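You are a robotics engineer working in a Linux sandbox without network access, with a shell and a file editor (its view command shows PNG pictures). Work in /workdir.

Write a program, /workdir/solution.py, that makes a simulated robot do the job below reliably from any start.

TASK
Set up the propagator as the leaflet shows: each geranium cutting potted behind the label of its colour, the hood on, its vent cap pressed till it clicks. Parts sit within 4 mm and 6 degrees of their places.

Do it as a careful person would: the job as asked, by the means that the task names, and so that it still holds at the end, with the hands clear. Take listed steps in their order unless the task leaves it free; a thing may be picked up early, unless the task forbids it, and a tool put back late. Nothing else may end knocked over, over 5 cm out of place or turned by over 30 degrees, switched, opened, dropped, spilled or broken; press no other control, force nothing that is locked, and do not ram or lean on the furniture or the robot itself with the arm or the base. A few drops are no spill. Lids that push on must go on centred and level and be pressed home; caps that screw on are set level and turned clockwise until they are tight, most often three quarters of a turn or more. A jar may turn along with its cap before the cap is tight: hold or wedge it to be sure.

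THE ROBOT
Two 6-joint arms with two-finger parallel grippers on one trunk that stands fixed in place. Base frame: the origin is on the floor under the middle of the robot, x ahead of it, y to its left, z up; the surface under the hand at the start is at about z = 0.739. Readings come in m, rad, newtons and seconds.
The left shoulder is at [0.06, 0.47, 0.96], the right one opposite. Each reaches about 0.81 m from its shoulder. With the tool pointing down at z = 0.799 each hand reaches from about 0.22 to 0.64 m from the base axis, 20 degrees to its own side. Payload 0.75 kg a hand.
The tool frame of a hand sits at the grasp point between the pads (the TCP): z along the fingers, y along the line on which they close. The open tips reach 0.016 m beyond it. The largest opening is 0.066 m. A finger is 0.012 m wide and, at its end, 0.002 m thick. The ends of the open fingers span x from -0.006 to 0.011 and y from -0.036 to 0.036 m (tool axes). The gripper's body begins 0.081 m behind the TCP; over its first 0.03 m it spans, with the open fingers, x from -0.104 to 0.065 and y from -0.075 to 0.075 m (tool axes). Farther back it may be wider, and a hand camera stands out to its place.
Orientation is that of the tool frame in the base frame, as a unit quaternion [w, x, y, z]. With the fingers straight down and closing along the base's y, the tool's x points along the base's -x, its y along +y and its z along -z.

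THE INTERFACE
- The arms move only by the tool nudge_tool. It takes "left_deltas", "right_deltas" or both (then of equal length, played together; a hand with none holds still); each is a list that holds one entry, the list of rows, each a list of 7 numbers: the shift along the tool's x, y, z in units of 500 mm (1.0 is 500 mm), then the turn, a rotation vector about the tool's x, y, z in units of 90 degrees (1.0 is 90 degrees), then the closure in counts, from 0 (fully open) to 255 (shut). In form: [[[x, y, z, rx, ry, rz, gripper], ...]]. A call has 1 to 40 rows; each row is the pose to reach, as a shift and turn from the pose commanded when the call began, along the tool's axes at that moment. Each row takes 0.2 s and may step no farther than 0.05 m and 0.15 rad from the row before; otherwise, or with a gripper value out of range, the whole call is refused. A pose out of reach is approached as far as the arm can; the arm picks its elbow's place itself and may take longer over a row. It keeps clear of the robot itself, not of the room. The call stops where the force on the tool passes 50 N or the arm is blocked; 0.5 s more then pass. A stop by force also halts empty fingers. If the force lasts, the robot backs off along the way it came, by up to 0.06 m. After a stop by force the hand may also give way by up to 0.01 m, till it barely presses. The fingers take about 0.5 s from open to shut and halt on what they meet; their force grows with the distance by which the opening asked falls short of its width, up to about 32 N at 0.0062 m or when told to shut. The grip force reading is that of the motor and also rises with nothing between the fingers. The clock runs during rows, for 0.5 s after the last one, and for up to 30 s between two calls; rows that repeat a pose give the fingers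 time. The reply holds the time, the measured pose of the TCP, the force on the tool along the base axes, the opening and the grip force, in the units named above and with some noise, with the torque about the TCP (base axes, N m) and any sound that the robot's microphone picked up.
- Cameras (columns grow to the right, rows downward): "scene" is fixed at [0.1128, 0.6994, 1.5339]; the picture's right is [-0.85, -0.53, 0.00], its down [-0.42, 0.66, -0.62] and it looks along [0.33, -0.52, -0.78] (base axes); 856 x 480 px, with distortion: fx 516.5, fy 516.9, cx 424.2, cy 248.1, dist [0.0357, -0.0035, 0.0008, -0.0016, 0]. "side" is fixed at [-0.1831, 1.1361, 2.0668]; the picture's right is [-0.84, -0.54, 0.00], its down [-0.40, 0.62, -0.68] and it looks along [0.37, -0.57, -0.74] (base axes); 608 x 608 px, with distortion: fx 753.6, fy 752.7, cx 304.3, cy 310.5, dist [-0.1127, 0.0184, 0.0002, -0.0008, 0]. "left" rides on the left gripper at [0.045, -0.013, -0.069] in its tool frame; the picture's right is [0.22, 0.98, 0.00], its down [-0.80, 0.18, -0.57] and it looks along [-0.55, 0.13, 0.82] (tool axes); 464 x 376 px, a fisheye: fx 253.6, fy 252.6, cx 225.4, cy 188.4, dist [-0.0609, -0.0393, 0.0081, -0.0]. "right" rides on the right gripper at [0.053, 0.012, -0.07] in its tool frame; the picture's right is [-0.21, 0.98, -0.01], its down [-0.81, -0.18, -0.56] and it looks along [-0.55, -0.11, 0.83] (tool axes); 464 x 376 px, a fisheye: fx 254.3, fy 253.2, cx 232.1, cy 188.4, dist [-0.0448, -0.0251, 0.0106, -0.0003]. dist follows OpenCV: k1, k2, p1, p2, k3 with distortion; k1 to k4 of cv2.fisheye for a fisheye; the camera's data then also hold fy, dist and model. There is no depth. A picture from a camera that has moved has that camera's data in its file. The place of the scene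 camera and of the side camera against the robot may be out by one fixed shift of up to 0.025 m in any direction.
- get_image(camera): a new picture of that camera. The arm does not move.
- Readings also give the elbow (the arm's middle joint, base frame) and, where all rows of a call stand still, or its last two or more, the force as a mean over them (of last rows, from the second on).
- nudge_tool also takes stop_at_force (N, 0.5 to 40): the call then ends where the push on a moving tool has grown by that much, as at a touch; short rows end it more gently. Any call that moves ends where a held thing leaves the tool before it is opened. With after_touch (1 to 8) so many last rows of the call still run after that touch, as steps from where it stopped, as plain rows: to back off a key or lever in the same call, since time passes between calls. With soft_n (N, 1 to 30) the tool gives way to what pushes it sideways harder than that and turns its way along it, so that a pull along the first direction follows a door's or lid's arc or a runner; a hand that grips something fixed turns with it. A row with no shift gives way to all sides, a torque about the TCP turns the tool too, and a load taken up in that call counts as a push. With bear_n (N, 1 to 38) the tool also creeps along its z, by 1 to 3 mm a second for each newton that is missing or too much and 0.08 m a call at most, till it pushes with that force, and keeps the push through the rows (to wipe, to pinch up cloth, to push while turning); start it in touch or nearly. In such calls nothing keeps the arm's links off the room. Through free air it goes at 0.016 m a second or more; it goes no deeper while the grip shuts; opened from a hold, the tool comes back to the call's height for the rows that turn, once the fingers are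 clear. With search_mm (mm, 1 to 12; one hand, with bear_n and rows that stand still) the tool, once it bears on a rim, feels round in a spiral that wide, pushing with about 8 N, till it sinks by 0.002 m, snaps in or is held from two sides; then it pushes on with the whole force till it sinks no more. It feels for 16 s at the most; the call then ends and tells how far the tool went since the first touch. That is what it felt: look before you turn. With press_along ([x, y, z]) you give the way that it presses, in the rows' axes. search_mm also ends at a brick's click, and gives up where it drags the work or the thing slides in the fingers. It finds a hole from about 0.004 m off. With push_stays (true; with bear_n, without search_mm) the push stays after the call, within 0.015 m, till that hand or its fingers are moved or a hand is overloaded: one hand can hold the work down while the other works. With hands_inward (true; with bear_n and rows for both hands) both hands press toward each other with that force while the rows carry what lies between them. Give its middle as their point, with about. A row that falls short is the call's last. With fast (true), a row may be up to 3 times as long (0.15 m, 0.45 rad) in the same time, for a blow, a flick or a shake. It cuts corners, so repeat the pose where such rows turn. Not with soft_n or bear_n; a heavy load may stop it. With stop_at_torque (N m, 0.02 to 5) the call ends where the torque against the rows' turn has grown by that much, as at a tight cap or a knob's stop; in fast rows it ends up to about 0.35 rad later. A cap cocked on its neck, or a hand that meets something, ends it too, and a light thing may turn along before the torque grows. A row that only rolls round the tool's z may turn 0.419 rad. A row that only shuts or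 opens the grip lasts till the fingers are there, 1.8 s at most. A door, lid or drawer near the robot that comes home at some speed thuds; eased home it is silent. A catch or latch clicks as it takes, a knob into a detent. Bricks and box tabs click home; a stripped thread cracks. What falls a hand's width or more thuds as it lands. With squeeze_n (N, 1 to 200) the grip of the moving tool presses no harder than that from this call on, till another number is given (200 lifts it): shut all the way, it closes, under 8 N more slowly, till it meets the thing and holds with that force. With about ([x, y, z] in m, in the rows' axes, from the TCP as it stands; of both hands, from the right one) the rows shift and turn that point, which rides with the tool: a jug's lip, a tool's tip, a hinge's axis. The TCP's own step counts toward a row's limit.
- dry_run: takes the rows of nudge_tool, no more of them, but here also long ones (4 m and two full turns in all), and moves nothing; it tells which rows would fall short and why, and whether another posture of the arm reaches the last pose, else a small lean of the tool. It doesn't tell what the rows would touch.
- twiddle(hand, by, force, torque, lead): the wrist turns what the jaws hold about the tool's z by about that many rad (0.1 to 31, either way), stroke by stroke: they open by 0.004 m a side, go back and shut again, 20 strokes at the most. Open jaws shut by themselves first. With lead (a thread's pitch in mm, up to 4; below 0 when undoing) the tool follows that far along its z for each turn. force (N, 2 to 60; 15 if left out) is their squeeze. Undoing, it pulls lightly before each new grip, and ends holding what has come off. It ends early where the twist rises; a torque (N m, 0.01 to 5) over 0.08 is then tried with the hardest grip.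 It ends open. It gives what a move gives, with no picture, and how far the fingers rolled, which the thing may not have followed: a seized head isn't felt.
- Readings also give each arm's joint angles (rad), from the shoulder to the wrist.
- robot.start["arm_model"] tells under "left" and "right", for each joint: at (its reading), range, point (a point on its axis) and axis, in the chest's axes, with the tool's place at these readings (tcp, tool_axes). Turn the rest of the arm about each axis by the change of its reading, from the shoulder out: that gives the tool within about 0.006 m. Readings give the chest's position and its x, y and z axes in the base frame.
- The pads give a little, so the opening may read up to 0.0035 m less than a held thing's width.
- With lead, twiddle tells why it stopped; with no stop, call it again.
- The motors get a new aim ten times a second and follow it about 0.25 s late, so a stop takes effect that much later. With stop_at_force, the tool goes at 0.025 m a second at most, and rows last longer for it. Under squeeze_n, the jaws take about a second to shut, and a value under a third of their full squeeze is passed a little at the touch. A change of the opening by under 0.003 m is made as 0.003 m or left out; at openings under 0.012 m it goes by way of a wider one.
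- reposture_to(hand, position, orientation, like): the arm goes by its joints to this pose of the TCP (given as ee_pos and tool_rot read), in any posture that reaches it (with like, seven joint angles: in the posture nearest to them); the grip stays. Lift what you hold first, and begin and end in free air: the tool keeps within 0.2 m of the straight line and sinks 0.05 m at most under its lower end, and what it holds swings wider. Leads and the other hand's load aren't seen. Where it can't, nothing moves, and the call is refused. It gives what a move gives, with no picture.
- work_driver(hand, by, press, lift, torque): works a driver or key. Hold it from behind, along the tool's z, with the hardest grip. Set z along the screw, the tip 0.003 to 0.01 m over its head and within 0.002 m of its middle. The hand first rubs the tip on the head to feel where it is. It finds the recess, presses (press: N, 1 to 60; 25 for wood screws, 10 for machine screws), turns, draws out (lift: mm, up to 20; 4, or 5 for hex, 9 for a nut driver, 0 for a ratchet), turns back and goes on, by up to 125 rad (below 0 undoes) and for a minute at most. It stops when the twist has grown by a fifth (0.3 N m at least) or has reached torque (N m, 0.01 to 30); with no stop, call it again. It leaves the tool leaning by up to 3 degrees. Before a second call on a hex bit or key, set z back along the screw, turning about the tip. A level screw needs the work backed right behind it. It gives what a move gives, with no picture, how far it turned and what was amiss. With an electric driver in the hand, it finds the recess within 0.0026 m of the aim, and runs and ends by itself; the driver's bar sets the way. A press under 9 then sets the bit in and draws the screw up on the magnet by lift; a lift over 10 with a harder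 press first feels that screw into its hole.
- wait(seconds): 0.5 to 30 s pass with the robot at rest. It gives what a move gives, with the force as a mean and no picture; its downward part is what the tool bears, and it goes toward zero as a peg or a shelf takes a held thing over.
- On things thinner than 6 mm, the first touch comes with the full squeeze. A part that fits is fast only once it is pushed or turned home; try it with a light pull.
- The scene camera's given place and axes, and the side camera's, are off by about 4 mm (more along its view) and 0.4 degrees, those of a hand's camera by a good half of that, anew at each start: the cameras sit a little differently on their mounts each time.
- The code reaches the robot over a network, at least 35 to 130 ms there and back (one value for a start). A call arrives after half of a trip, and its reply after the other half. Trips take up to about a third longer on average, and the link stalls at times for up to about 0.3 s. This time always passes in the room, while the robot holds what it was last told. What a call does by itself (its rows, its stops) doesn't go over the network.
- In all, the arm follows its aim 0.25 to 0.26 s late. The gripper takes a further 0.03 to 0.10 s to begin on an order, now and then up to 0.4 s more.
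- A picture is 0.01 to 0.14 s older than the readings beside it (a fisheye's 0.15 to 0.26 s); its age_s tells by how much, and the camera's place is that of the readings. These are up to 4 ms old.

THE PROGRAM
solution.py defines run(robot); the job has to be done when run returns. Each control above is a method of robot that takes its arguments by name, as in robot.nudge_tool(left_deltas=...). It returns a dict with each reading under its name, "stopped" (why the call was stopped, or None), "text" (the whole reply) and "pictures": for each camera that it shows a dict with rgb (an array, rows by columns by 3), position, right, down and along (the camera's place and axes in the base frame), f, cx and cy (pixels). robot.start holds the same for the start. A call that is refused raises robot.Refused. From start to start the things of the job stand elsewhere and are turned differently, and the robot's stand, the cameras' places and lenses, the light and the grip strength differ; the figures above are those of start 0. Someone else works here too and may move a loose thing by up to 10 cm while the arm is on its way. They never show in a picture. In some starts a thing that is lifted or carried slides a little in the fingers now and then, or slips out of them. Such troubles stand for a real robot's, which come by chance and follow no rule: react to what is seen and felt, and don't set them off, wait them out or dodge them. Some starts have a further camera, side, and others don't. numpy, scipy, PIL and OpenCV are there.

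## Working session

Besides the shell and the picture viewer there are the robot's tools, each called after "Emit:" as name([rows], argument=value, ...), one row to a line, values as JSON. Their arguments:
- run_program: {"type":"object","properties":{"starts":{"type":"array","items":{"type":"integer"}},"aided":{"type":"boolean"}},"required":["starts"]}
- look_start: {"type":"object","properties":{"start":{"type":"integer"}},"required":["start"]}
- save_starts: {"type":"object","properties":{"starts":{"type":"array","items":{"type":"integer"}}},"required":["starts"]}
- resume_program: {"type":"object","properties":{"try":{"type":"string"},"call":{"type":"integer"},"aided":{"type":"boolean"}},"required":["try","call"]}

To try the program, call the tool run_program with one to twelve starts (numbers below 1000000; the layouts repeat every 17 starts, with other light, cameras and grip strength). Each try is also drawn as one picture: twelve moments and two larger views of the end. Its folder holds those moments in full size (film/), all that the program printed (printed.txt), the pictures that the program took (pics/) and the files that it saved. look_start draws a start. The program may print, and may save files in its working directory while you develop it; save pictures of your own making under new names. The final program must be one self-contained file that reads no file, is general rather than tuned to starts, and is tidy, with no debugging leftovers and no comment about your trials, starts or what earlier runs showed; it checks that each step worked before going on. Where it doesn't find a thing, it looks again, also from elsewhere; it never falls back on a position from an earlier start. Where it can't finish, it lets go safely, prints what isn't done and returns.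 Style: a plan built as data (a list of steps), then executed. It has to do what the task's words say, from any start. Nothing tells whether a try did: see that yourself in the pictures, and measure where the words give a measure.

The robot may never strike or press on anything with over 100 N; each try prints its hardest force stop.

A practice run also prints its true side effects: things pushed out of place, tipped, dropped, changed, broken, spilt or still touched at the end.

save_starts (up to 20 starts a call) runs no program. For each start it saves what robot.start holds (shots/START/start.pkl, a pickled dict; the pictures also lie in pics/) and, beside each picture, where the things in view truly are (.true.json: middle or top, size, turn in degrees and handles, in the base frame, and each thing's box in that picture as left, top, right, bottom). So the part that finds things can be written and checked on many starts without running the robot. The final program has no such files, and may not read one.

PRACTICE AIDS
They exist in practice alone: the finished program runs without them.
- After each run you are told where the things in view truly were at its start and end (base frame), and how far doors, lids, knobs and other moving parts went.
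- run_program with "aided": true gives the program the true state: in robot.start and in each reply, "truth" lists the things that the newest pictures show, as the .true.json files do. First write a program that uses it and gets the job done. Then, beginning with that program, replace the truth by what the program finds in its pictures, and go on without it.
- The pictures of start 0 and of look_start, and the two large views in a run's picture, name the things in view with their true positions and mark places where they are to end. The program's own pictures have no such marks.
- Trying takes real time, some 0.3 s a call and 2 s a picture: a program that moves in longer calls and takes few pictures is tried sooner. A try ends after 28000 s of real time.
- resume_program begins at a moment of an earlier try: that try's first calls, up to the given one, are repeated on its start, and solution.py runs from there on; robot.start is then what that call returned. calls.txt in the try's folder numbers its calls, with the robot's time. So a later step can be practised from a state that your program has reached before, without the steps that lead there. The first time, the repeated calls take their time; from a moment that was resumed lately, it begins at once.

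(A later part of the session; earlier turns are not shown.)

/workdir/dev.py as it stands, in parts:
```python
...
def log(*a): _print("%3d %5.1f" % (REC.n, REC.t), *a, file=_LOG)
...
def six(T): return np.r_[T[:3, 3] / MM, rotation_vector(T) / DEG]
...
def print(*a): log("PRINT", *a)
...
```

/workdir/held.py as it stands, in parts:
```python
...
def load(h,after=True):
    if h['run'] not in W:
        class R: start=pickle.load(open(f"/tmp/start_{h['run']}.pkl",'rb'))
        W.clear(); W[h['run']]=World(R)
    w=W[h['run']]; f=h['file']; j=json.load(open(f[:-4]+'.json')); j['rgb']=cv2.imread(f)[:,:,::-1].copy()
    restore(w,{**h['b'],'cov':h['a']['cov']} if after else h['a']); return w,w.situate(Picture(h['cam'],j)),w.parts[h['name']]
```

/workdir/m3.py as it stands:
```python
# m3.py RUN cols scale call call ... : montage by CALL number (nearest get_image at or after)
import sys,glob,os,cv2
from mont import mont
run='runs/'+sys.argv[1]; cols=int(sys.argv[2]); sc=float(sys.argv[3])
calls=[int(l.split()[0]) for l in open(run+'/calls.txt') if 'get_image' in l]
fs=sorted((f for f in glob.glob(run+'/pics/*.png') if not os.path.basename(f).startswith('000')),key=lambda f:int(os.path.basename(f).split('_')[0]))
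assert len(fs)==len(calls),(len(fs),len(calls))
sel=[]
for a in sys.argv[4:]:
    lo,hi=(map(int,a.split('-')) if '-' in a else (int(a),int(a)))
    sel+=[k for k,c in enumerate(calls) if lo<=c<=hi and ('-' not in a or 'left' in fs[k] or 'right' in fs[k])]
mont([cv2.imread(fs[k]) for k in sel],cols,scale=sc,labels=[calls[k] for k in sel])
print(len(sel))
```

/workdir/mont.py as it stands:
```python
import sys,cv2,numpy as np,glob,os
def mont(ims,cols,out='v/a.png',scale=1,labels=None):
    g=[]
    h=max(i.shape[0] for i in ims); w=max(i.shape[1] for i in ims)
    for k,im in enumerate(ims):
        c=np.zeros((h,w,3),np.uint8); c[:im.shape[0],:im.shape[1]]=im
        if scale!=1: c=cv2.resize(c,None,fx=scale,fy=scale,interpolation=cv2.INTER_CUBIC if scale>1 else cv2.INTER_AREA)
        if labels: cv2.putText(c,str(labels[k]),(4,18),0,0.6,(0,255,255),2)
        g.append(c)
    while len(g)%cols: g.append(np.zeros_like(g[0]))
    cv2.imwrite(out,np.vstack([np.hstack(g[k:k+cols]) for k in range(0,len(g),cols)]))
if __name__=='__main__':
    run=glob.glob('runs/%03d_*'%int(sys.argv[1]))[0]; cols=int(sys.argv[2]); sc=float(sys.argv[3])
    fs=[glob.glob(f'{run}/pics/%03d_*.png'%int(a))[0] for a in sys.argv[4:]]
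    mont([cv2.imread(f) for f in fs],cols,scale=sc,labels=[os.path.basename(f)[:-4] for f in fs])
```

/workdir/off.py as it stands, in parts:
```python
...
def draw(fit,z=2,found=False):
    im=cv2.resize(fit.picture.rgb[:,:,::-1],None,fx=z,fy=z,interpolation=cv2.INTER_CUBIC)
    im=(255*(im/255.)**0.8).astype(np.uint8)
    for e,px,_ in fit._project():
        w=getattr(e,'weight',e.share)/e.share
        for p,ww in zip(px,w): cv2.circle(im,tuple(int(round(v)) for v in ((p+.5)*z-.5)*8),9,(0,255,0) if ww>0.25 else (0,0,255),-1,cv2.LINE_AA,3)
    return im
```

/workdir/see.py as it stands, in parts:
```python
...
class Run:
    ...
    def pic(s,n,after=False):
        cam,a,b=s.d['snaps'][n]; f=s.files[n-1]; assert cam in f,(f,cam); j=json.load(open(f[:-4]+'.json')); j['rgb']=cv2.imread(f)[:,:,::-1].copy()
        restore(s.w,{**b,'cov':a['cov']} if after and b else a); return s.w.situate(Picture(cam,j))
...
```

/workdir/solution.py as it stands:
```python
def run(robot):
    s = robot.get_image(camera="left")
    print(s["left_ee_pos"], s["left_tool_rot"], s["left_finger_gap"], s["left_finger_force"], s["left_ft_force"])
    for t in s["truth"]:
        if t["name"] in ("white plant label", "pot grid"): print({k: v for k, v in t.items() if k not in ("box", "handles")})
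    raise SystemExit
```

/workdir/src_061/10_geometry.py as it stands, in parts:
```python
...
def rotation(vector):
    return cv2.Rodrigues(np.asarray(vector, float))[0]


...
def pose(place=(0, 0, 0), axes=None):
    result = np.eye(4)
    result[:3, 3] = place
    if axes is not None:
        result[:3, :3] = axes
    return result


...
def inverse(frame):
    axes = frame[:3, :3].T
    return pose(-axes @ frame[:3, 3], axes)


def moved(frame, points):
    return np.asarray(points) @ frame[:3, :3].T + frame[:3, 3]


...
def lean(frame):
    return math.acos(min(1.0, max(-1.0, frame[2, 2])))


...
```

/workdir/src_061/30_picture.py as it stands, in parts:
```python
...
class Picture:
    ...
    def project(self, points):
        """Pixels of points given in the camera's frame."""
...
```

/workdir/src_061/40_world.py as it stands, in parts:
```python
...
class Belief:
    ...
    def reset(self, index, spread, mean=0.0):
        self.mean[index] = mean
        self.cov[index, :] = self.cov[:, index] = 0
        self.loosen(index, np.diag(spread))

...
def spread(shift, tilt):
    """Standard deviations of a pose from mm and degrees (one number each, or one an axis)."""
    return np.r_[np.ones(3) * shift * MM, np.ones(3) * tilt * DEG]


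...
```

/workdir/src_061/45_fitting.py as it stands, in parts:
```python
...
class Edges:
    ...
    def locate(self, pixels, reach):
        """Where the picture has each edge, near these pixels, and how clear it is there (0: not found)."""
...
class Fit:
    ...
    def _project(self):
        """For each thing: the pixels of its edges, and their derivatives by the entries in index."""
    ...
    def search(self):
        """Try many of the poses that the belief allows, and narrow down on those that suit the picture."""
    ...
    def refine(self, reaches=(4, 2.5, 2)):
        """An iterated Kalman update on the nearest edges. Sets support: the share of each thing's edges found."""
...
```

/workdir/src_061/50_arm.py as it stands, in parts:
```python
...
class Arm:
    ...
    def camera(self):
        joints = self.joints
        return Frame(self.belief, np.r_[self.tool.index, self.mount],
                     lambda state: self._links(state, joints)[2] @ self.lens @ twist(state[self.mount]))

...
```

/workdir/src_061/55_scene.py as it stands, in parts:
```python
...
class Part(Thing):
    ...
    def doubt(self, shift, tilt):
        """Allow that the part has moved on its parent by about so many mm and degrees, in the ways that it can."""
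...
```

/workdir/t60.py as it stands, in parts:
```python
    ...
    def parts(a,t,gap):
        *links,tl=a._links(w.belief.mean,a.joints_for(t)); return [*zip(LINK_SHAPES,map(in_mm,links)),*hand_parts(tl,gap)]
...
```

Emit:
resume_program(try="066_start271", call=375, aided=true)

```text
start 271: the program crashed; ended at 673 s after 1 calls; force stops 0; side effects: cut label1 is still touched; picture: runs/070_start271/film.png
truly, at the start (base frame, m): propagator base middle [0.465, 0.279, 0.758], turned -87.0 degrees; pot grid middle [0.329, 0.276, 0.739], turned -91.0 degrees; clay pot middle [0.259, 0.513, 0.761], turned -116.0 degrees; red geranium cutting middle [0.447, 0.05, 0.785], turned -64.0 degrees; red plant label middle [0.587, 0.574, 0.771], turned -73.0 degrees; clay pot middle [0.306, 0.613, 0.761], turned -84.0 degrees; white geranium cutting middle [0.492, -0.059, 0.785], turned 46.0 degrees; white plant label middle [0.607, 0.665, 0.771], turned 96.0 degrees; clay pot middle [0.425, 0.513, 0.761], turned -88.0 degrees; pink geranium cutting middle [0.367, 0.084, 0.785], turned -124.0 degrees; pink plant label middle [0.58, 0.627, 0.771], turned -84.0 degrees; clay pot middle [0.451, 0.592, 0.761], turned -101.0 degrees; purple geranium cutting middle [0.332, -0.05, 0.785], turned -113.0 degrees; purple plant label middle [0.588, 0.525, 0.771], turned -99.0 degrees; clear hood middle [0.606, 0.293, 0.792], turned -86.0 degrees; vent cap middle [0.597, 0.077, 0.744], turned -53.0 degrees
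truly, at the end (base frame, m): propagator base middle [0.463, 0.278, 0.758], turned -88.0 degrees; pot grid middle [0.463, 0.279, 0.767], turned -88.0 degrees; clay pot middle [0.471, 0.379, 0.769], turned -80.0 degrees; red geranium cutting middle [0.467, 0.377, 0.797], turned -53.0 degrees; red plant label middle [0.587, 0.574, 0.771], turned -73.0 degrees; clay pot middle [0.479, 0.178, 0.769], turned -156.0 degrees; white geranium cutting middle [0.474, 0.313, 0.797], turned -169.0 degrees; white plant label middle [0.428, 0.301, 0.795], turned -88.0 degrees; clay pot middle [0.474, 0.312, 0.769], turned -160.0 degrees; pink geranium cutting middle [0.478, 0.246, 0.797], turned -92.0 degrees; pink plant label middle [0.428, 0.243, 0.774], turned 92.0 degrees; clay pot middle [0.477, 0.245, 0.769], turned -99.0 degrees; purple geranium cutting middle [0.479, 0.181, 0.797], turned 0.0 degrees; purple plant label middle [0.43, 0.176, 0.774], turned 92.0 degrees; clear hood middle [0.606, 0.293, 0.792], turned -86.0 degrees; vent cap middle [0.597, 0.077, 0.744], turned -53.0 degrees
Traceback (most recent call last):
  File "solution.py", line 3, in run
    print(s["left_ee_pos"], s["left_tool_rot"], s["left_finger_gap"], s["left_finger_force"], s["left_ft_force"])
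          ~^^^^^^^^^^^^^^^
KeyError: 'left_ee_pos'
```

```bash
cd /workdir && cat > ex17.py <<'E'
def run(robot):
    s = robot.wait(seconds=0.5)
    print(s["left_ee_pos"], s["left_tool_rot"], s["left_finger_gap"], s["left_finger_force"], s["left_ft_force"])
    s = robot.get_image(camera="left")
    for t in s["truth"]:
        if t["name"] in ("white plant label", "pot grid"): print({k: v for k, v in t.items() if k not in ("box", "handles")})
    raise SystemExit
E
cp ex17.py solution.py; python m3.py 066_start271 4 1 351 356 362 365 367; python - <<'E'
import glob,cv2,os
from mont import mont
a=cv2.imread('v/a.png'); ims=[a[376*(k//4):376*(k//4+1),464*(k%4):464*(k%4+1)] for k in range(5)]
ims+=[cv2.imread(sorted(glob.glob(f'runs/{r}_start271/pics/*left.png'))[-1]) for r in ('069','070')]
mont([i[30:190,170:300] for i in ims],4,scale=3,labels=[351,356,362,365,367,371,375])
E
```

```text
5
```

Emit:
resume_program(try="066_start271", call=367, aided=true)

```text
start 271: the program ran to its end; ended at 652 s after 2 calls; force stops 0; side effects: cut label1 is still touched; picture: runs/071_start271/film.png
truly, at the start (base frame, m): propagator base middle [0.465, 0.279, 0.758], turned -87.0 degrees; pot grid middle [0.329, 0.276, 0.739], turned -91.0 degrees; clay pot middle [0.259, 0.513, 0.761], turned -116.0 degrees; red geranium cutting middle [0.447, 0.05, 0.785], turned -64.0 degrees; red plant label middle [0.587, 0.574, 0.771], turned -73.0 degrees; clay pot middle [0.306, 0.613, 0.761], turned -84.0 degrees; white geranium cutting middle [0.492, -0.059, 0.785], turned 46.0 degrees; white plant label middle [0.607, 0.665, 0.771], turned 96.0 degrees; clay pot middle [0.425, 0.513, 0.761], turned -88.0 degrees; pink geranium cutting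 middle [0.367, 0.084, 0.785], turned -124.0 degrees; pink plant label middle [0.58, 0.627, 0.771], turned -84.0 degrees; clay pot middle [0.451, 0.592, 0.761], turned -101.0 degrees; purple geranium cutting middle [0.332, -0.05, 0.785], turned -113.0 degrees; purple plant label middle [0.588, 0.525, 0.771], turned -99.0 degrees; clear hood middle [0.606, 0.293, 0.792], turned -86.0 degrees; vent cap middle [0.597, 0.077, 0.744], turned -53.0 degrees
truly, at the end (base frame, m): propagator base middle [0.463, 0.278, 0.758], turned -88.0 degrees; pot grid middle [0.464, 0.278, 0.767], turned -88.0 degrees; clay pot middle [0.472, 0.379, 0.769], turned -81.0 degrees; red geranium cutting middle [0.468, 0.377, 0.797], turned -53.0 degrees; red plant label middle [0.587, 0.574, 0.771], turned -73.0 degrees; clay pot middle [0.479, 0.178, 0.769], turned -156.0 degrees; white geranium cutting middle [0.474, 0.313, 0.797], turned -169.0 degrees; white plant label middle [0.428, 0.299, 0.805], turned -82.0 degrees; clay pot middle [0.474, 0.312, 0.769], turned -160.0 degrees; pink geranium cutting middle [0.478, 0.246, 0.797], turned -92.0 degrees; pink plant label middle [0.429, 0.243, 0.774], turned 92.0 degrees; clay pot middle [0.477, 0.245, 0.769], turned -99.0 degrees; purple geranium cutting middle [0.479, 0.181, 0.797], turned 0.0 degrees; purple plant label middle [0.433, 0.176, 0.774], turned 92.0 degrees; clear hood middle [0.606, 0.293, 0.792], turned -86.0 degrees; vent cap middle [0.597, 0.077, 0.744], turned -53.0 degrees
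[0.4268, 0.2939, 0.84] [-0.057, 0.698, 0.713, 0.042] 0.0014 28.9 [1.7, 0.0, 2.8]
{'name': 'pot grid', 'centre': [0.464, 0.278, 0.767], 'size': [0.277, 0.1, 0.008], 'yaw': -88.0, 'tilt': 0, 'foot_top_z': [0.763, 0.771]}
{'name': 'white plant label', 'centre': [0.428, 0.299, 0.805], 'size': [0.018, 0.003, 0.061], 'yaw': -82.0, 'tilt': 30, 'foot_top_z': [0.774, 0.835]}
```

Emit:
resume_program(try="066_start271", call=375, aided=true)

```text
start 271: the program ran to its end; ended at 674 s after 2 calls; force stops 0; side effects: cut label1 is still touched; picture: runs/072_start271/film.png
truly, at the start (base frame, m): propagator base middle [0.465, 0.279, 0.758], turned -87.0 degrees; pot grid middle [0.329, 0.276, 0.739], turned -91.0 degrees; clay pot middle [0.259, 0.513, 0.761], turned -116.0 degrees; red geranium cutting middle [0.447, 0.05, 0.785], turned -64.0 degrees; red plant label middle [0.587, 0.574, 0.771], turned -73.0 degrees; clay pot middle [0.306, 0.613, 0.761], turned -84.0 degrees; white geranium cutting middle [0.492, -0.059, 0.785], turned 46.0 degrees; white plant label middle [0.607, 0.665, 0.771], turned 96.0 degrees; clay pot middle [0.425, 0.513, 0.761], turned -88.0 degrees; pink geranium cutting middle [0.367, 0.084, 0.785], turned -124.0 degrees; pink plant label middle [0.58, 0.627, 0.771], turned -84.0 degrees; clay pot middle [0.451, 0.592, 0.761], turned -101.0 degrees; purple geranium cutting middle [0.332, -0.05, 0.785], turned -113.0 degrees; purple plant label middle [0.588, 0.525, 0.771], turned -99.0 degrees; clear hood middle [0.606, 0.293, 0.792], turned -86.0 degrees; vent cap middle [0.597, 0.077, 0.744], turned -53.0 degrees
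truly, at the end (base frame, m): propagator base middle [0.463, 0.278, 0.758], turned -88.0 degrees; pot grid middle [0.463, 0.279, 0.767], turned -88.0 degrees; clay pot middle [0.471, 0.379, 0.769], turned -80.0 degrees; red geranium cutting middle [0.467, 0.377, 0.797], turned -53.0 degrees; red plant label middle [0.587, 0.574, 0.771], turned -73.0 degrees; clay pot middle [0.479, 0.178, 0.769], turned -156.0 degrees; white geranium cutting middle [0.474, 0.313, 0.797], turned -169.0 degrees; white plant label middle [0.428, 0.301, 0.795], turned -88.0 degrees; clay pot middle [0.474, 0.312, 0.769], turned -160.0 degrees; pink geranium cutting middle [0.478, 0.246, 0.797], turned -92.0 degrees; pink plant label middle [0.428, 0.243, 0.774], turned 92.0 degrees; clay pot middle [0.477, 0.245, 0.769], turned -99.0 degrees; purple geranium cutting middle [0.479, 0.181, 0.797], turned 0.0 degrees; purple plant label middle [0.43, 0.176, 0.774], turned 92.0 degrees; clear hood middle [0.606, 0.293, 0.792], turned -86.0 degrees; vent cap middle [0.597, 0.077, 0.744], turned -53.0 degrees
[0.4281, 0.3024, 0.8311] [0.035, 0.699, 0.713, -0.029] 0.0018 28.6 [5.2, -5.5, 5.7]
{'name': 'pot grid', 'centre': [0.463, 0.279, 0.767], 'size': [0.277, 0.1, 0.008], 'yaw': -88.0, 'tilt': 0, 'foot_top_z': [0.763, 0.771]}
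{'name': 'white plant label', 'centre': [0.428, 0.301, 0.795], 'size': [0.018, 0.003, 0.061], 'yaw': -88.0, 'tilt': 27, 'foot_top_z': [0.764, 0.826]}
```

View /workdir/v/a.png

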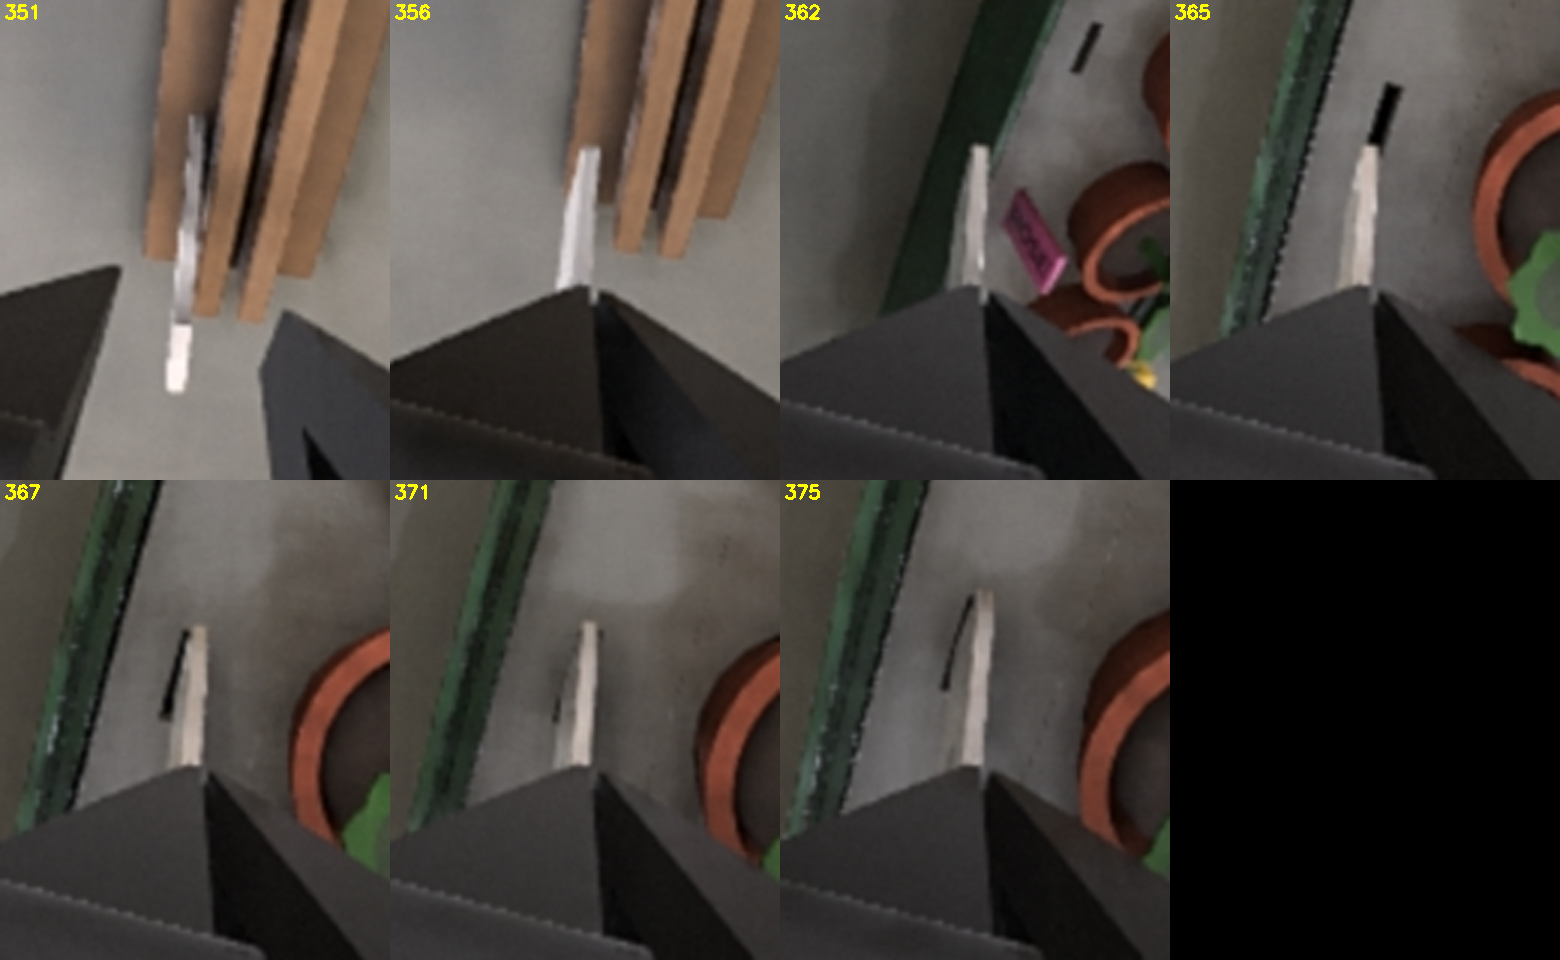

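```bash
cd /workdir && cp solution_061.py solution.py; python - <<'E'
import glob,os,json,numpy as np
run='runs/066_start271'
calls=[int(l.split()[0]) for l in open(run+'/calls.txt') if 'get_image' in l]
fs=sorted((f for f in glob.glob(run+'/pics/*.png') if not os.path.basename(f).startswith('000')),key=lambda f:int(os.path.basename(f).split('_')[0]))
def R(f):
    j=json.load(open(f[:-3]+'json')); return np.array([j['right'],j['down'],j['along']]).T
from scipy.spatial.transform import Rotation
R0=R(run+'/pics/000_left.png'); T0=np.diag([-1,1,-1.]); lens=T0.T@R0
for c,f in zip(calls,fs):
    if 346<=c<=367:
        T=R(f)@lens.T; print(c, 'down in tool axes', np.degrees(np.arcsin(-T[2,:2])).round(1))
E
cat src/45_fitting.py; cat see.py; cat ex15.py t61.py
```

```text
346 down in tool axes [21.   0.7]
349 down in tool axes [21.1  0.9]
351 down in tool axes [21.   0.8]
356 down in tool axes [21.2  0.4]
362 down in tool axes [ 18.7 -26. ]
365 down in tool axes [6.  0.7]
367 down in tool axes [-7.5  1.3]
# ---------------------------------------------------------------- fitting shapes to pictures

def edge_samples(shape, eye):
    """All edge samples of a shape: rows, whether they face the eye, tint inside, tint outside (nan: what's behind)."""
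    rows, shown, inside, outside = [], [], [], []
    groups = [(*solid.outline(eye), solid.material, None) for solid in shape.solids]
    groups += [(samples, samples[:, 2] < eye[2], inner, outer) for samples, inner, outer in shape.marks]
    for samples, facing, inner, outer in groups:
        rows.append(samples)
        shown.append(facing)
        inside.append(np.tile(TINTS[inner], (len(samples), 1)))
        outside.append(np.tile(TINTS[outer] if outer else [np.nan] * 3, (len(samples), 1)))
    return np.vstack(rows), np.concatenate(shown), np.vstack(inside), np.vstack(outside)


def first_hits(placed, eye, rays, margin=0.0, veiled=False):
    """Distance to the first opaque solid along each ray, and its tint. placed: (shape, model matrix) pairs."""
    distance = np.full(len(rays), np.inf)
    tint = np.tile(TINTS["table"], (len(rays), 1))
    for shape, model in placed:
        back = np.linalg.inv(model)
        local_eye, local_rays = moved(back, eye), rays @ back[:3, :3].T
        miss = np.linalg.norm(np.cross(shape.middle - local_eye, unit(local_rays)), axis=1)
        near = np.flatnonzero(miss < shape.radius + margin)
        for solid in shape.solids if len(near) else ():
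            if veiled or solid.material != "clear":
                entry = solid.entry(local_eye, local_rays[near], margin)
                nearer = entry < distance[near]
                distance[near[nearer]] = entry[nearer]
                tint[near[nearer]] = TINTS[solid.material]
    return distance, tint


class Edges:
    """The edges of a shape that should show in a picture, with the colour step expected across each."""

    def __init__(self, picture, camera, shape, model, others):
        eye, seen_from = camera[:3, 3], inverse(camera) @ model
        rows, shown, inside, outside = edge_samples(shape, moved(np.linalg.inv(model), eye))
        pixels = picture.project(moved(seen_from, rows[:, :3]))
        shown = shown & picture.shows(pixels)
        rows, inside, outside, pixels = rows[shown], inside[shown], outside[shown], pixels[shown]
        points = rows[:, :3]
        along = picture.project(moved(seen_from, points + 0.2 * rows[:, 3:6])) - pixels
        outward = picture.project(moved(seen_from, points + 0.2 * rows[:, 6:])) - pixels
        normals = unit(along)[:, ::-1] * [1, -1]
        normals *= np.sign((normals * outward).sum(1))[:, None]
        distance = np.linalg.norm(moved(model, points) - eye, axis=1)

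        beside = picture.rays(pixels + 1.5 * normals) @ camera[:3, :3].T
        behind, tint = first_hits([(shape, model), *others], eye, beside)
        is_mark = ~np.isnan(outside[:, 0])
        step = inside - np.where(is_mark[:, None], outside, tint)
        hue = step - step.mean(1, keepdims=True)
        blend_of = unit(hue + (step - hue) * np.where(np.linalg.norm(hue, axis=1, keepdims=True) > 0.2, 0.012, 1))
        strength = (blend_of * step).sum(1)
        cover = first_hits(others, eye, unit(moved(model, points) - eye), 2.0, shape.faint)[0]
        keep = (strength > 0.15) & (cover > distance - 4 * MM) & (is_mark | (behind > distance - 3 * MM))

        self.picture = picture
        self.points, self.pixels, self.normals = points[keep], pixels[keep], normals[keep]
        self.blend, self.strength, self.distance = blend_of[keep], strength[keep], distance[keep]
        self.length = np.linalg.norm(along, axis=1)[keep]
        self.contrast = (blend_of * 2 * np.tanh(step / 2)).sum(1)[keep]
        self.roughness = shape.roughness * MM * picture.focal[0] / self.distance
        crowd = np.linalg.norm(self.pixels[:, None] - self.pixels, axis=2) < 3
        self.share = 1 / np.maximum(1, (crowd & (self.normals @ self.normals.T > 0.5)).sum(1))

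    def agreement(self, pixels, blur, some=slice(None)):
        """How well the picture shows these edges at each set of pixels: 1 at best."""
        reach = self.normals[some] * max(1.2, 1.2 * blur)
        image = self.picture.smooth(blur)
        step = ((lookup(image, pixels - reach) - lookup(image, pixels + reach)) * self.blend[some]).sum(-1)
        return np.tanh(2.5 * np.maximum(step / self.strength[some], -0.05)) @ self.share[some] / self.share[some].sum()

    def locate(self, pixels, reach):
        """Where the picture has each edge, near these pixels, and how clear it is there (0: not found)."""
        offsets = np.arange(-reach - 1.5, reach + 1.75, 0.5)
        line = pixels[:, None] + offsets[:, None] * self.normals[:, None]
        along = (self.normals[:, ::-1] * [1, -1])[:, None]
        colours = sum(lookup(self.picture.plain, line + side * along) for side in (-2.1, -0.7, 0.7, 2.1))
        profile = (colours / colours.mean(1, keepdims=True) * self.blend[:, None]).sum(2)
        step = (profile[:, :-4] - profile[:, 4:]) / self.contrast[:, None]
        before, here, after = step[:, :-2], step[:, 1:-1], step[:, 2:]
        offsets = offsets[3:-3]
        peaks = np.where((here >= before) & (here > after), here, 0)
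        best = (np.minimum(peaks, 0.8) * np.exp(-0.5 * (offsets / reach) ** 2)).argmax(1)
        before, here, after, peak = (values[np.arange(len(best)), best] for values in (before, here, after, peaks))
        shift = offsets[best] + np.clip(0.25 * (before - after) / np.minimum(before - 2 * here + after, -1e-9), -1, 1)
        return pixels + shift[:, None] * self.normals, np.where(peak > 0.12, np.minimum(peak / 0.35, 1), 0)


class Fit:
    """Pulls a copy of the belief toward the edges that some things show in one picture."""

    def __init__(self, world, picture, things):
        self.world, self.belief, self.picture = world, world.belief, picture
        self.camera = picture.camera
        self.state = self.belief.mean.copy()
        self.keep(things)

    def _sample(self):
        camera = self.camera.at(self.state)
        placed = {thing: (thing.shape, thing.model_at(self.state)) for thing in (*self.world.known(), *self.things)}
        self.edges = {}
        for thing in self.things:
            others = [entry for other, entry in placed.items() if other is not thing]
            edges = Edges(self.picture, camera, *placed[thing], others + self.picture.screens * thing.scaled)
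            if edges.share.sum() >= 5:
                self.edges[thing] = edges
        self.index = np.unique(np.concatenate([self.camera.index, *(thing.index for thing in self.edges)]))

    def keep(self, things):
        self.things, self.support = things, {}
        self._sample()
        return self

    def _project(self):
        """For each thing: the pixels of its edges, and their derivatives by the entries in index."""
        view, view_slopes = slopes(lambda state: inverse(self.camera.at(state)), self.state, self.camera.index)
        for thing, edges in self.edges.items():
            model, model_slopes = slopes(thing.model_at, self.state, thing.index)
            change = np.zeros((len(self.index), 4, 4))
            change[np.searchsorted(self.index, self.camera.index)] += view_slopes @ model
            change[np.searchsorted(self.index, thing.index)] += view @ model_slopes
            points = moved(view @ model, edges.points)
            pixels = self.picture.project(points)
            lens = np.stack([self.picture.project(points + 1e-6 * axis) - pixels for axis in (X, Y, Z)], 2) / 1e-6
            shifts = np.einsum("kij,nj->nik", change[:, :3], np.c_[edges.points, np.ones(len(points))])
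            yield edges, pixels, lens @ shifts

    def search(self):
        """Try many of the poses that the belief allows, and narrow down on those that suit the picture."""
        if not self.edges:
            return self
        parts = list(self._project())
        root = self.belief.root(self.index)
        stride = 1 + sum(len(pixels) for _, pixels, _ in parts) // 300
        some = slice(None, None, stride)
        sway = np.vstack([jacobian[some].reshape(-1, len(root)) for _, _, jacobian in parts]) @ root
        _, sizes, modes = np.linalg.svd(sway / math.sqrt(len(sway) / 2), full_matrices=False)
        if sizes[0] < 1.2:
            return self
        count = min(7, (sizes > 0.5).sum())
        sizes, modes = sizes[:count], root @ modes[:count].T
        weights = np.sqrt([edges.share.sum() for edges, _, _ in parts])
        dice = np.random.default_rng(0)
        draws, width = 1.3 * dice.standard_normal((int(np.clip(sizes[0] ** 2 * 20, 300, 3000)), count)), 0.4
        for _ in range(7):
            blur = min((0, 1, 2, 3), key=lambda level: abs(level - 0.5 * width * sizes[0]))
            merit = sum(weight * edges.agreement(pixels[some] + np.moveaxis(jacobian[some] @ modes @ draws.T, 2, 0),
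                                                 blur, some)
                        for weight, (edges, pixels, jacobian) in zip(weights, parts)) / weights.sum()
            best = draws[np.argsort(0.003 * (draws ** 2).sum(1) - merit)[:12]]
            steps = np.minimum(0.5, 0.6 * width * sizes[0] / sizes) * dice.standard_normal((240, count))
            draws, width = np.vstack([best, np.repeat(best, 20, 0) + steps]), width * 0.65
        self.state[self.index] += modes @ best[0]
        self._sample()
        return self

    def refine(self, reaches=(4, 2.5, 2)):
        """An iterated Kalman update on the nearest edges. Sets support: the share of each thing's edges found."""
        if not self.edges:
            return self
        prior = self.belief.cov[np.ix_(self.index, self.index)]
        for reach in reaches:
            begun = (self.state - self.belief.mean)[self.index]
            rows = []
            for edges, pixels, jacobian in self._project():
                found, clarity = edges.locate(pixels, reach)
                slope = np.einsum("ni,nik->nk", edges.normals, jacobian)
                rows.append((edges, slope, ((found - pixels) * edges.normals).sum(1) + slope @ begun, clarity))
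            change = begun
            for tolerance in (reach, reach / 2, 1.0, 0.8):
                self.information, pull = np.zeros_like(prior), np.zeros(len(prior))
                for edges, slope, miss, clarity in rows:
                    misfit = (miss - slope @ change) / np.hypot(tolerance, edges.roughness)
                    edges.weight = clarity * edges.share / (1 + misfit ** 2) ** 2
                    information, gradient = self._evidence(edges, slope, miss)
                    self.information += information
                    pull += gradient
                self.gain = np.linalg.inv(np.eye(len(prior)) + self.information @ prior)
                change = prior @ self.gain @ pull
            self.state = self.belief.mean + self.belief.cov[:, self.index] @ self.gain @ pull
        for thing, (edges, slope, miss, clarity) in zip(self.edges, rows):
            allowed = 1.1 + 1.5 * edges.roughness
            is_found = (clarity > 0) & (abs(miss - slope @ change) < allowed)
            self.support[thing] = edges.share @ is_found / edges.share.sum()
        return self

    def _evidence(self, edges, slope, miss):
        """Normal equations of one thing's edges, allowing for a common shift and swelling of its outline."""
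        weight = edges.weight / (0.45 ** 2 + (2.5 * edges.roughness) ** 2)
        common = np.c_[edges.normals, np.ones(len(miss))]
        slack = 0.2 + 0.7 * edges.roughness.mean()
        both = np.c_[slope, miss]
        coupling = common.T * weight @ both
        inner = common.T * weight @ common + np.diag(1 / np.array([slack, slack, 0.35]) ** 2)
        normal = both.T * weight @ both - coupling.T @ np.linalg.solve(inner, coupling)
        return normal[:-1, :-1], normal[:-1, -1]

    def accept(self):
        columns = self.belief.cov[:, self.index]
        shrink = columns @ self.gain @ self.information @ columns.T
        self.belief.cov -= (shrink + shrink.T) / 2
        self.belief.mean = self.state


from off import *
_s=open('/workdir/dev.py').read(); exec(_s[_s.index('def six('):_s.index('SNAPS = {}')])
class Run:
    def __init__(s,run):
        s.dir=sorted(glob.glob(f'/workdir/runs/{run}*'),key=len)[0]; s.d=pickle.load(open(s.dir+'/dev.pkl','rb')); s.start=s.d['start']; s.w=World(s)
        s.files=sorted((f for f in glob.glob(s.dir+'/pics/*.png') if not os.path.basename(f).startswith('000')),key=lambda f:int(os.path.basename(f).split('_')[0]))
        s.truths=[c[2].get('truth') for c in s.d['calls'] if c[0]=='get_image']
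    def pic(s,n,after=False):
        cam,a,b=s.d['snaps'][n]; f=s.files[n-1]; assert cam in f,(f,cam); j=json.load(open(f[:-4]+'.json')); j['rgb']=cv2.imread(f)[:,:,::-1].copy()
        restore(s.w,{**b,'cov':a['cov']} if after and b else a); return s.w.situate(Picture(cam,j))
if __name__=='__main__':
    r=Run(sys.argv[1]); ims=[]
    for a in sys.argv[4:]:
        raw=a.endswith('r'); p=r.pic(int(a.rstrip('r')),True); f=Fit(r.w,p,[] if raw else r.w.known())
        for e,px,_ in f._project(): fo,c=e.locate(px,2); e.weight=e.share*(c>0)*(np.linalg.norm(fo-px,axis=1)<1.2)
        ims.append(draw(f,float(sys.argv[3])))
    mont(ims,int(sys.argv[2]),labels=sys.argv[4:])
@wrap(Worker, "deliver")
def _(old, k):
    w, arm = k.world, k.hold.arm; part = arm.held
    if part.kind is LABEL:
        other, = (a for a in w.arms.values() if a is not arm); w.make_room(arm)
        for x, roll, pitch, dist in ((.28, 60, 45, .22), (.30, 45, 30, .22)):
            way = -arm.outward; spot = np.array([x, 0, w.ceiling() + 0.055]); yaw = math.atan2(*(spot - arm.shoulder[:3, 3])[1::-1])
            arm.travel(pose(spot, rotation(Z * yaw) @ rotation(X * way * roll * DEG)) @ hand_pose((0, 0, 0), 0, pitch * DEG))
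            other.travel(other.view(part.middle, way * 40 * DEG, (55 - roll) * DEG, dist))
            p = w.picture(other.side); log("SHOWN", part.name, REC.pics, roll, terr(part)); other.park()
    old(k)
_plan = make_plan
def make_plan(w): return _plan(w)[:14]
def run(robot): dev_run(robot, _run)
from see import *
import re
ims=[];labs=[]
for d in sorted(glob.glob('runs/065_*')):
    r=Run(d[5:]); L=re.findall(r'SHOWN (\w+ label) (\d+) (\d+)',open(d+'/log.txt').read())
    for name,n,roll in sorted(L):
        p=r.pic(int(n)); part=r.w.parts[name]; f=Fit(r.w,p,[part])
        c=p.project(moved(inverse(p.camera.pose),part.middle)).astype(int)
        im=cv2.resize(p.rgb[:,:,::-1],None,fx=2,fy=2,interpolation=cv2.INTER_CUBIC)
        for e,px,_ in f._project():
            for q in px[::2]: cv2.circle(im,tuple(int(round(v)) for v in ((q+.5)*2-.5)*8),7,(0,255,0),-1,cv2.LINE_AA,3)
        ims.append(im[2*c[1]-80:2*c[1]+80,2*c[0]-80:2*c[0]+80]); labs.append(d[-3:]+' '+roll)
mont(ims,8,labels=labs)
```

```bash
cd /workdir
grep -h "SLIDE.*label" runs/0[456]*/log.txt | awk '{$1="";$2="";print}' | sed 's/  */ /g' | shuf -n 14 --random-source=solution.py; grep -h "SWIVEL" runs/06[045]*/log.txt | awk '{print $NF}' | sort -n | uniq -c | tr '\n' ';'; cat src/40_world.py | sed -n 1,102p; cat off.py
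```

```text
 SLIDE white label [ 1 18 -6] tilt 38 left 20
 SLIDE white label [5 6 1] tilt 5 left 21
 SLIDE white label [ -4 -20 -2] tilt 32 left 19
 SLIDE white label [ 0 16 -1] tilt 33 left 19
 SLIDE white label [ -4 -22 3] tilt 15 left 24
 SLIDE white label [ 1 3 -4] tilt 2 left 6
 SLIDE white label [ 2 3 -4] tilt 3 left 6
 SLIDE purple label [ 0 8 13] tilt 6 left 15
 SLIDE white label [ -4 -19 2] tilt 21 left 20
 SLIDE white label [ -4 -18 1] tilt 22 left 19
 SLIDE red label [-3 4 -1] tilt 28 left 5
 SLIDE white label [ 9 17 -4] tilt 28 left 20
 SLIDE white label [ 6 13 3] tilt 63 left 15
 SLIDE pink label [1 2 3] tilt 12 left 4
      2 -4;     76 0;     11 4;      1 8;# ---------------------------------------------------------------- what the robot believes

class Belief:
    """One Gaussian over all that is uncertain: calibration, table height, kit size and every pose."""

    def __init__(self):
        self.mean = np.zeros(0)
        self.cov = np.zeros((0, 0))

    def add(self, spread, mean=0.0):
        index = len(self.mean) + np.arange(len(spread))
        self.mean = np.pad(self.mean, (0, len(spread)))
        self.cov = np.pad(self.cov, (0, len(spread)))
        self.reset(index, spread, mean)
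        return index

    def reset(self, index, spread, mean=0.0):
        self.mean[index] = mean
        self.cov[index, :] = self.cov[:, index] = 0
        self.loosen(index, np.diag(spread))

    def loosen(self, index, root):
        self.cov[np.ix_(index, index)] += root @ root.T

    def root(self, index):
        """A matrix that turns independent unit deviations into deviations of these entries."""
        block = self.cov[np.ix_(index, index)]
        size = np.sqrt(np.abs(np.diag(block))) + 1e-9
        values, vectors = np.linalg.eigh(block / size / size[:, None])
        return size[:, None] * vectors * np.sqrt(np.maximum(values, 0))


def spread(shift, tilt):
    """Standard deviations of a pose from mm and degrees (one number each, or one an axis)."""
    return np.r_[np.ones(3) * shift * MM, np.ones(3) * tilt * DEG]


class Frame:
    """A pose that depends on some entries (index) of the belief."""

    def __init__(self, belief, index, at):
        self.belief, self.index, self.at = belief, index, at

    @property
    def pose(self):
        return self.at(self.belief.mean)


def slopes(function, state, index):
    """A function's value and its derivatives by some entries of the state."""
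    value, changes = function(state), []
    for entry in index:
        nudged = state.copy()
        nudged[entry] += 1e-6
        changes.append((function(nudged) - value) / 1e-6)
    return value, np.array(changes)


class Thing:
    """A shape that rides on a parent: the table, another thing or a hand."""

    def __init__(self, world, name, shape, scaled=True):
        self.world, self.belief = world, world.belief
        self.name, self.shape, self.scaled = name, shape, scaled
        self.own = self.belief.add(np.zeros(6))
        self.parent = None
        self.local = np.eye(4)

    def put(self, parent, local, uncertainty):
        """Place the thing on a parent. On another thing, local is given for a kit of the nominal size."""
        self.parent, self.local = parent, local
        self.belief.reset(self.own, uncertainty)

    @property
    def index(self):
        return np.unique(np.r_[self.parent.index, self.own, self.world.size_index])

    def at(self, state):
        local = self.local.copy()
        if isinstance(self.parent, Thing):
            local[:3, 3] *= state[self.world.size_index]
        return self.parent.at(state) @ local @ twist(state[self.own])

    def model_at(self, state):
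        """From the shape's mm to the base frame."""
        model = self.at(state)
        model[:3, :3] *= MM * (state[self.world.size_index] if self.scaled else 1)
        return model

    @property
    def pose(self):
        return self.at(self.belief.mean)

    @property
    def model(self):
        return self.model_at(self.belief.mean)

    @property
    def middle(self):
        return moved(self.model, self.shape.middle)


import pickle,json,sys,glob,time,os
os.environ.setdefault('OMP_NUM_THREADS','1'); os.environ.setdefault('OPENBLAS_NUM_THREADS','1')
for f in sorted(glob.glob('/workdir/src/*.py')): exec(compile(open(f).read(),f,'exec'))
from mont import mont
np.set_printoptions(precision=3,suppress=True,linewidth=200)
def footT(t):
    T=turn(Z*t['yaw']*DEG); T[:3,3]=[*t['centre'][:2],t['foot_top_z'][0]]; return T
def draw(fit,z=2,found=False):
    im=cv2.resize(fit.picture.rgb[:,:,::-1],None,fx=z,fy=z,interpolation=cv2.INTER_CUBIC)
    im=(255*(im/255.)**0.8).astype(np.uint8)
    for e,px,_ in fit._project():
        w=getattr(e,'weight',e.share)/e.share
        for p,ww in zip(px,w): cv2.circle(im,tuple(int(round(v)) for v in ((p+.5)*z-.5)*8),9,(0,255,0) if ww>0.25 else (0,0,255),-1,cv2.LINE_AA,3)
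    return im
```

```bash
cd /workdir && cat > t62.py <<'E'
from see import *
import re
from multiprocessing import Pool
def face_on(w, picture, arm, other):
    label = arm.held
    w.belief.reset(other.jitter, np.full(6, 0.005))
    for finger, way in zip(arm.fingers, FINGERS):
        finger.put(arm.tool, pose(Y * way * arm.gap / 2), spread([0, 0.1, 0], 0))
    s0 = w.fit(picture, arm.fingers, WELL_SEEN)
    label.doubt(2, 3)
    local = label.local
    def swivel(angle):
        label.local = pose(FINGERTIP, rotation(Y * angle * DEG)) @ pose(-FINGERTIP) @ local
    def merit(angle):
        swivel(angle)
        edges = Fit(w, picture, [label]).search().refine().edges.get(label)
        return edges.weight.sum() if edges else 0
    A=list(range(-60, 61, 6)); M=[merit(a) for a in A]; best=A[int(np.argmax(M))]
    swivel(best)
    s1 = w.fit(picture, [label], WELL_SEEN)
    return s0, s1, max(M), max(m for a,m in zip(A,M) if abs(a-best)>18)
def one(job):
    d,name,n,roll=job
    r=Run(d[5:]); p=r.pic(int(n)); w=r.w; part=w.parts[name]; arm,=[a for a in w.arms.values() if a.held]; other=w.arms[p.name]
    before=inverse(arm.tool.pose)@part.pose; t=time.process_time()
    x=face_on(w,p,arm,other); t=time.process_time()-t
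    after=inverse(arm.tool.pose)@part.pose; g=pose((0,0,.054)); dlt=six(inverse(before@g)@after@g)
    tr=[t for t in r.truths[int(n)-1] if t['name']==name.replace(' ',' plant ')]
    f=Fit(w,p,[part,*arm.fingers])
    for e,px,_ in f._project(): fo,c=e.locate(px,2); e.weight=e.share*(c>0)*(np.linalg.norm(fo-px,axis=1)<1.2)
    c=p.project(moved(inverse(p.camera.pose),moved(part.pose,Z*.045))).astype(int)
    return f"{d[-3:]} {name[:3]} {roll} {np.round([v or 0 for v in x],2)} d{dlt.round(1)} tilt {lean(part.pose)/DEG:.0f}/{tr and tr[0]['tilt']} {t:.1f}s", draw(f,2)[2*c[1]-95:2*c[1]+95,2*c[0]-95:2*c[0]+95], d[-3:]+' '+roll
if __name__=='__main__':
    jobs=[(d,*l) for d in sorted(glob.glob('runs/065_*')) for l in sorted(re.findall(r'SHOWN (\w+ label) (\d+) (\d+)',open(d+'/log.txt').read())) if l[2]=='60']
    R=Pool(8).map(one,jobs)
    for x in R: print(re.sub(' +',' ',x[0]))
    mont([x[1] for x in R],8,labels=[x[2] for x in R])
E
nproc; python t62.py
```

```text
2
210 pin 60 [ 0.85 1. 31.37 30.36] d[-1.6 -0. -0.9 1.2 -0.5 0.2] tilt 68/69 1.0s
210 pur 60 [ 0.83 1. 26.53 26.51] d[-1.3 0.1 -1.1 -0.3 1.8 0. ] tilt 69/69 1.0s
210 red 60 [ 0.81 1. 27.71 26.38] d[-0.4 0. 1.9 0.2 0. -0. ] tilt 69/69 1.0s
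210 whi 60 [ 0.96 0.97 26.76 26.02] d[-0.3 0. 0.7 -0.1 0.6 0. ] tilt 69/69 1.0s
228 pin 60 [ 0.53 1. 26.66 25.32] d[-0.4 -0. 1.1 -0. -0.2 -0. ] tilt 66/66 1.0s
228 pur 60 [ 0.71 1. 28.27 27.14] d[ 2.2 -0. 1.9 -0.2 -0. 0.1] tilt 62/62 1.0s
228 red 60 [ 0.69 1. 26.47 22.98] d[ 0.9 -0. 1.9 -0.2 0.3 0. ] tilt 67/67 1.0s
228 whi 60 [ 0.76 0.97 25.92 24.09] d[ 2. -0. 1.5 -0.1 -0. 0.1] tilt 63/63 1.0s
258 pin 60 [ 0.59 1. 29.84 28.36] d[-1.9 -0. 0.9 0.3 -0.1 0.1] tilt 63/64 1.0s
258 pur 60 [ 0.42 0.97 22.27 21.82] d[-0.6 -0. -0.7 0.5 -0.6 0.2] tilt 61/60 1.0s
258 red 60 [ 0.69 0.97 24.21 23.37] d[-1. 0. 2.1 0.7 0.1 0.1] tilt 63/64 1.0s
258 whi 60 [ 0.67 0.97 24.44 24.07] d[-0.8 -0. 0.9 0.1 0.1 0. ] tilt 66/67 1.0s
259 pin 60 [ 0.88 1. 30.22 29.58] d[ 1.8 -0. 0.8 -0.9 0.7 0. ] tilt 69/69 1.0s
259 pur 60 [ 0.88 0.97 27.82 22.68] d[-0.9 0.1 1.6 0.1 0.6 -0. ] tilt 69/69 1.0s
259 red 60 [ 0.92 0.97 26.1 24.39] d[ 1.5 -0. 1.6 -0.9 0.5 0.1] tilt 66/67 1.0s
259 whi 60 [ 1. 0.94 20.32 20.08] d[-0.2 -0. 0.8 1.8 -1. 0.5] tilt 65/66 1.0s
260 pin 60 [ 0.7 1. 26.86 26.14] d[ 1. 0. 0.8 -0.3 0.3 0. ] tilt 67/67 1.0s
260 pur 60 [ 0.62 1. 24. 23.97] d[ 0.9 -0.1 0. 0.6 -0.8 0.2] tilt 62/62 0.9s
260 red 60 [ 0.83 1. 26.69 24.49] d[-0.3 -0. 0.3 0.2 -0. 0. ] tilt 64/64 0.9s
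260 whi 60 [ 0.87 0.9 25.06 24.03] d[-0.6 -0. 0.7 0.3 -0.4 0. ] tilt 66/66 0.9s
261 pin 60 [ 0.96 0.97 30.01 28.8 ] d[-0.7 0.1 0.9 0.1 0.1 0. ] tilt 69/69 0.9s
261 pur 60 [ 0.86 0.97 24.42 22.47] d[-0.7 -0. 2.8 0.6 -0.4 0. ] tilt 69/69 0.9s
261 red 60 [ 0.92 0.97 22.93 18.46] d[-0.3 0. 2.1 0.3 -0.3 -0. ] tilt 69/69 0.9s
261 whi 60 [ 1. 0.88 22.76 22.22] d[-0.6 -0.1 0.3 1. -1. 0.1] tilt 68/69 0.9s
```

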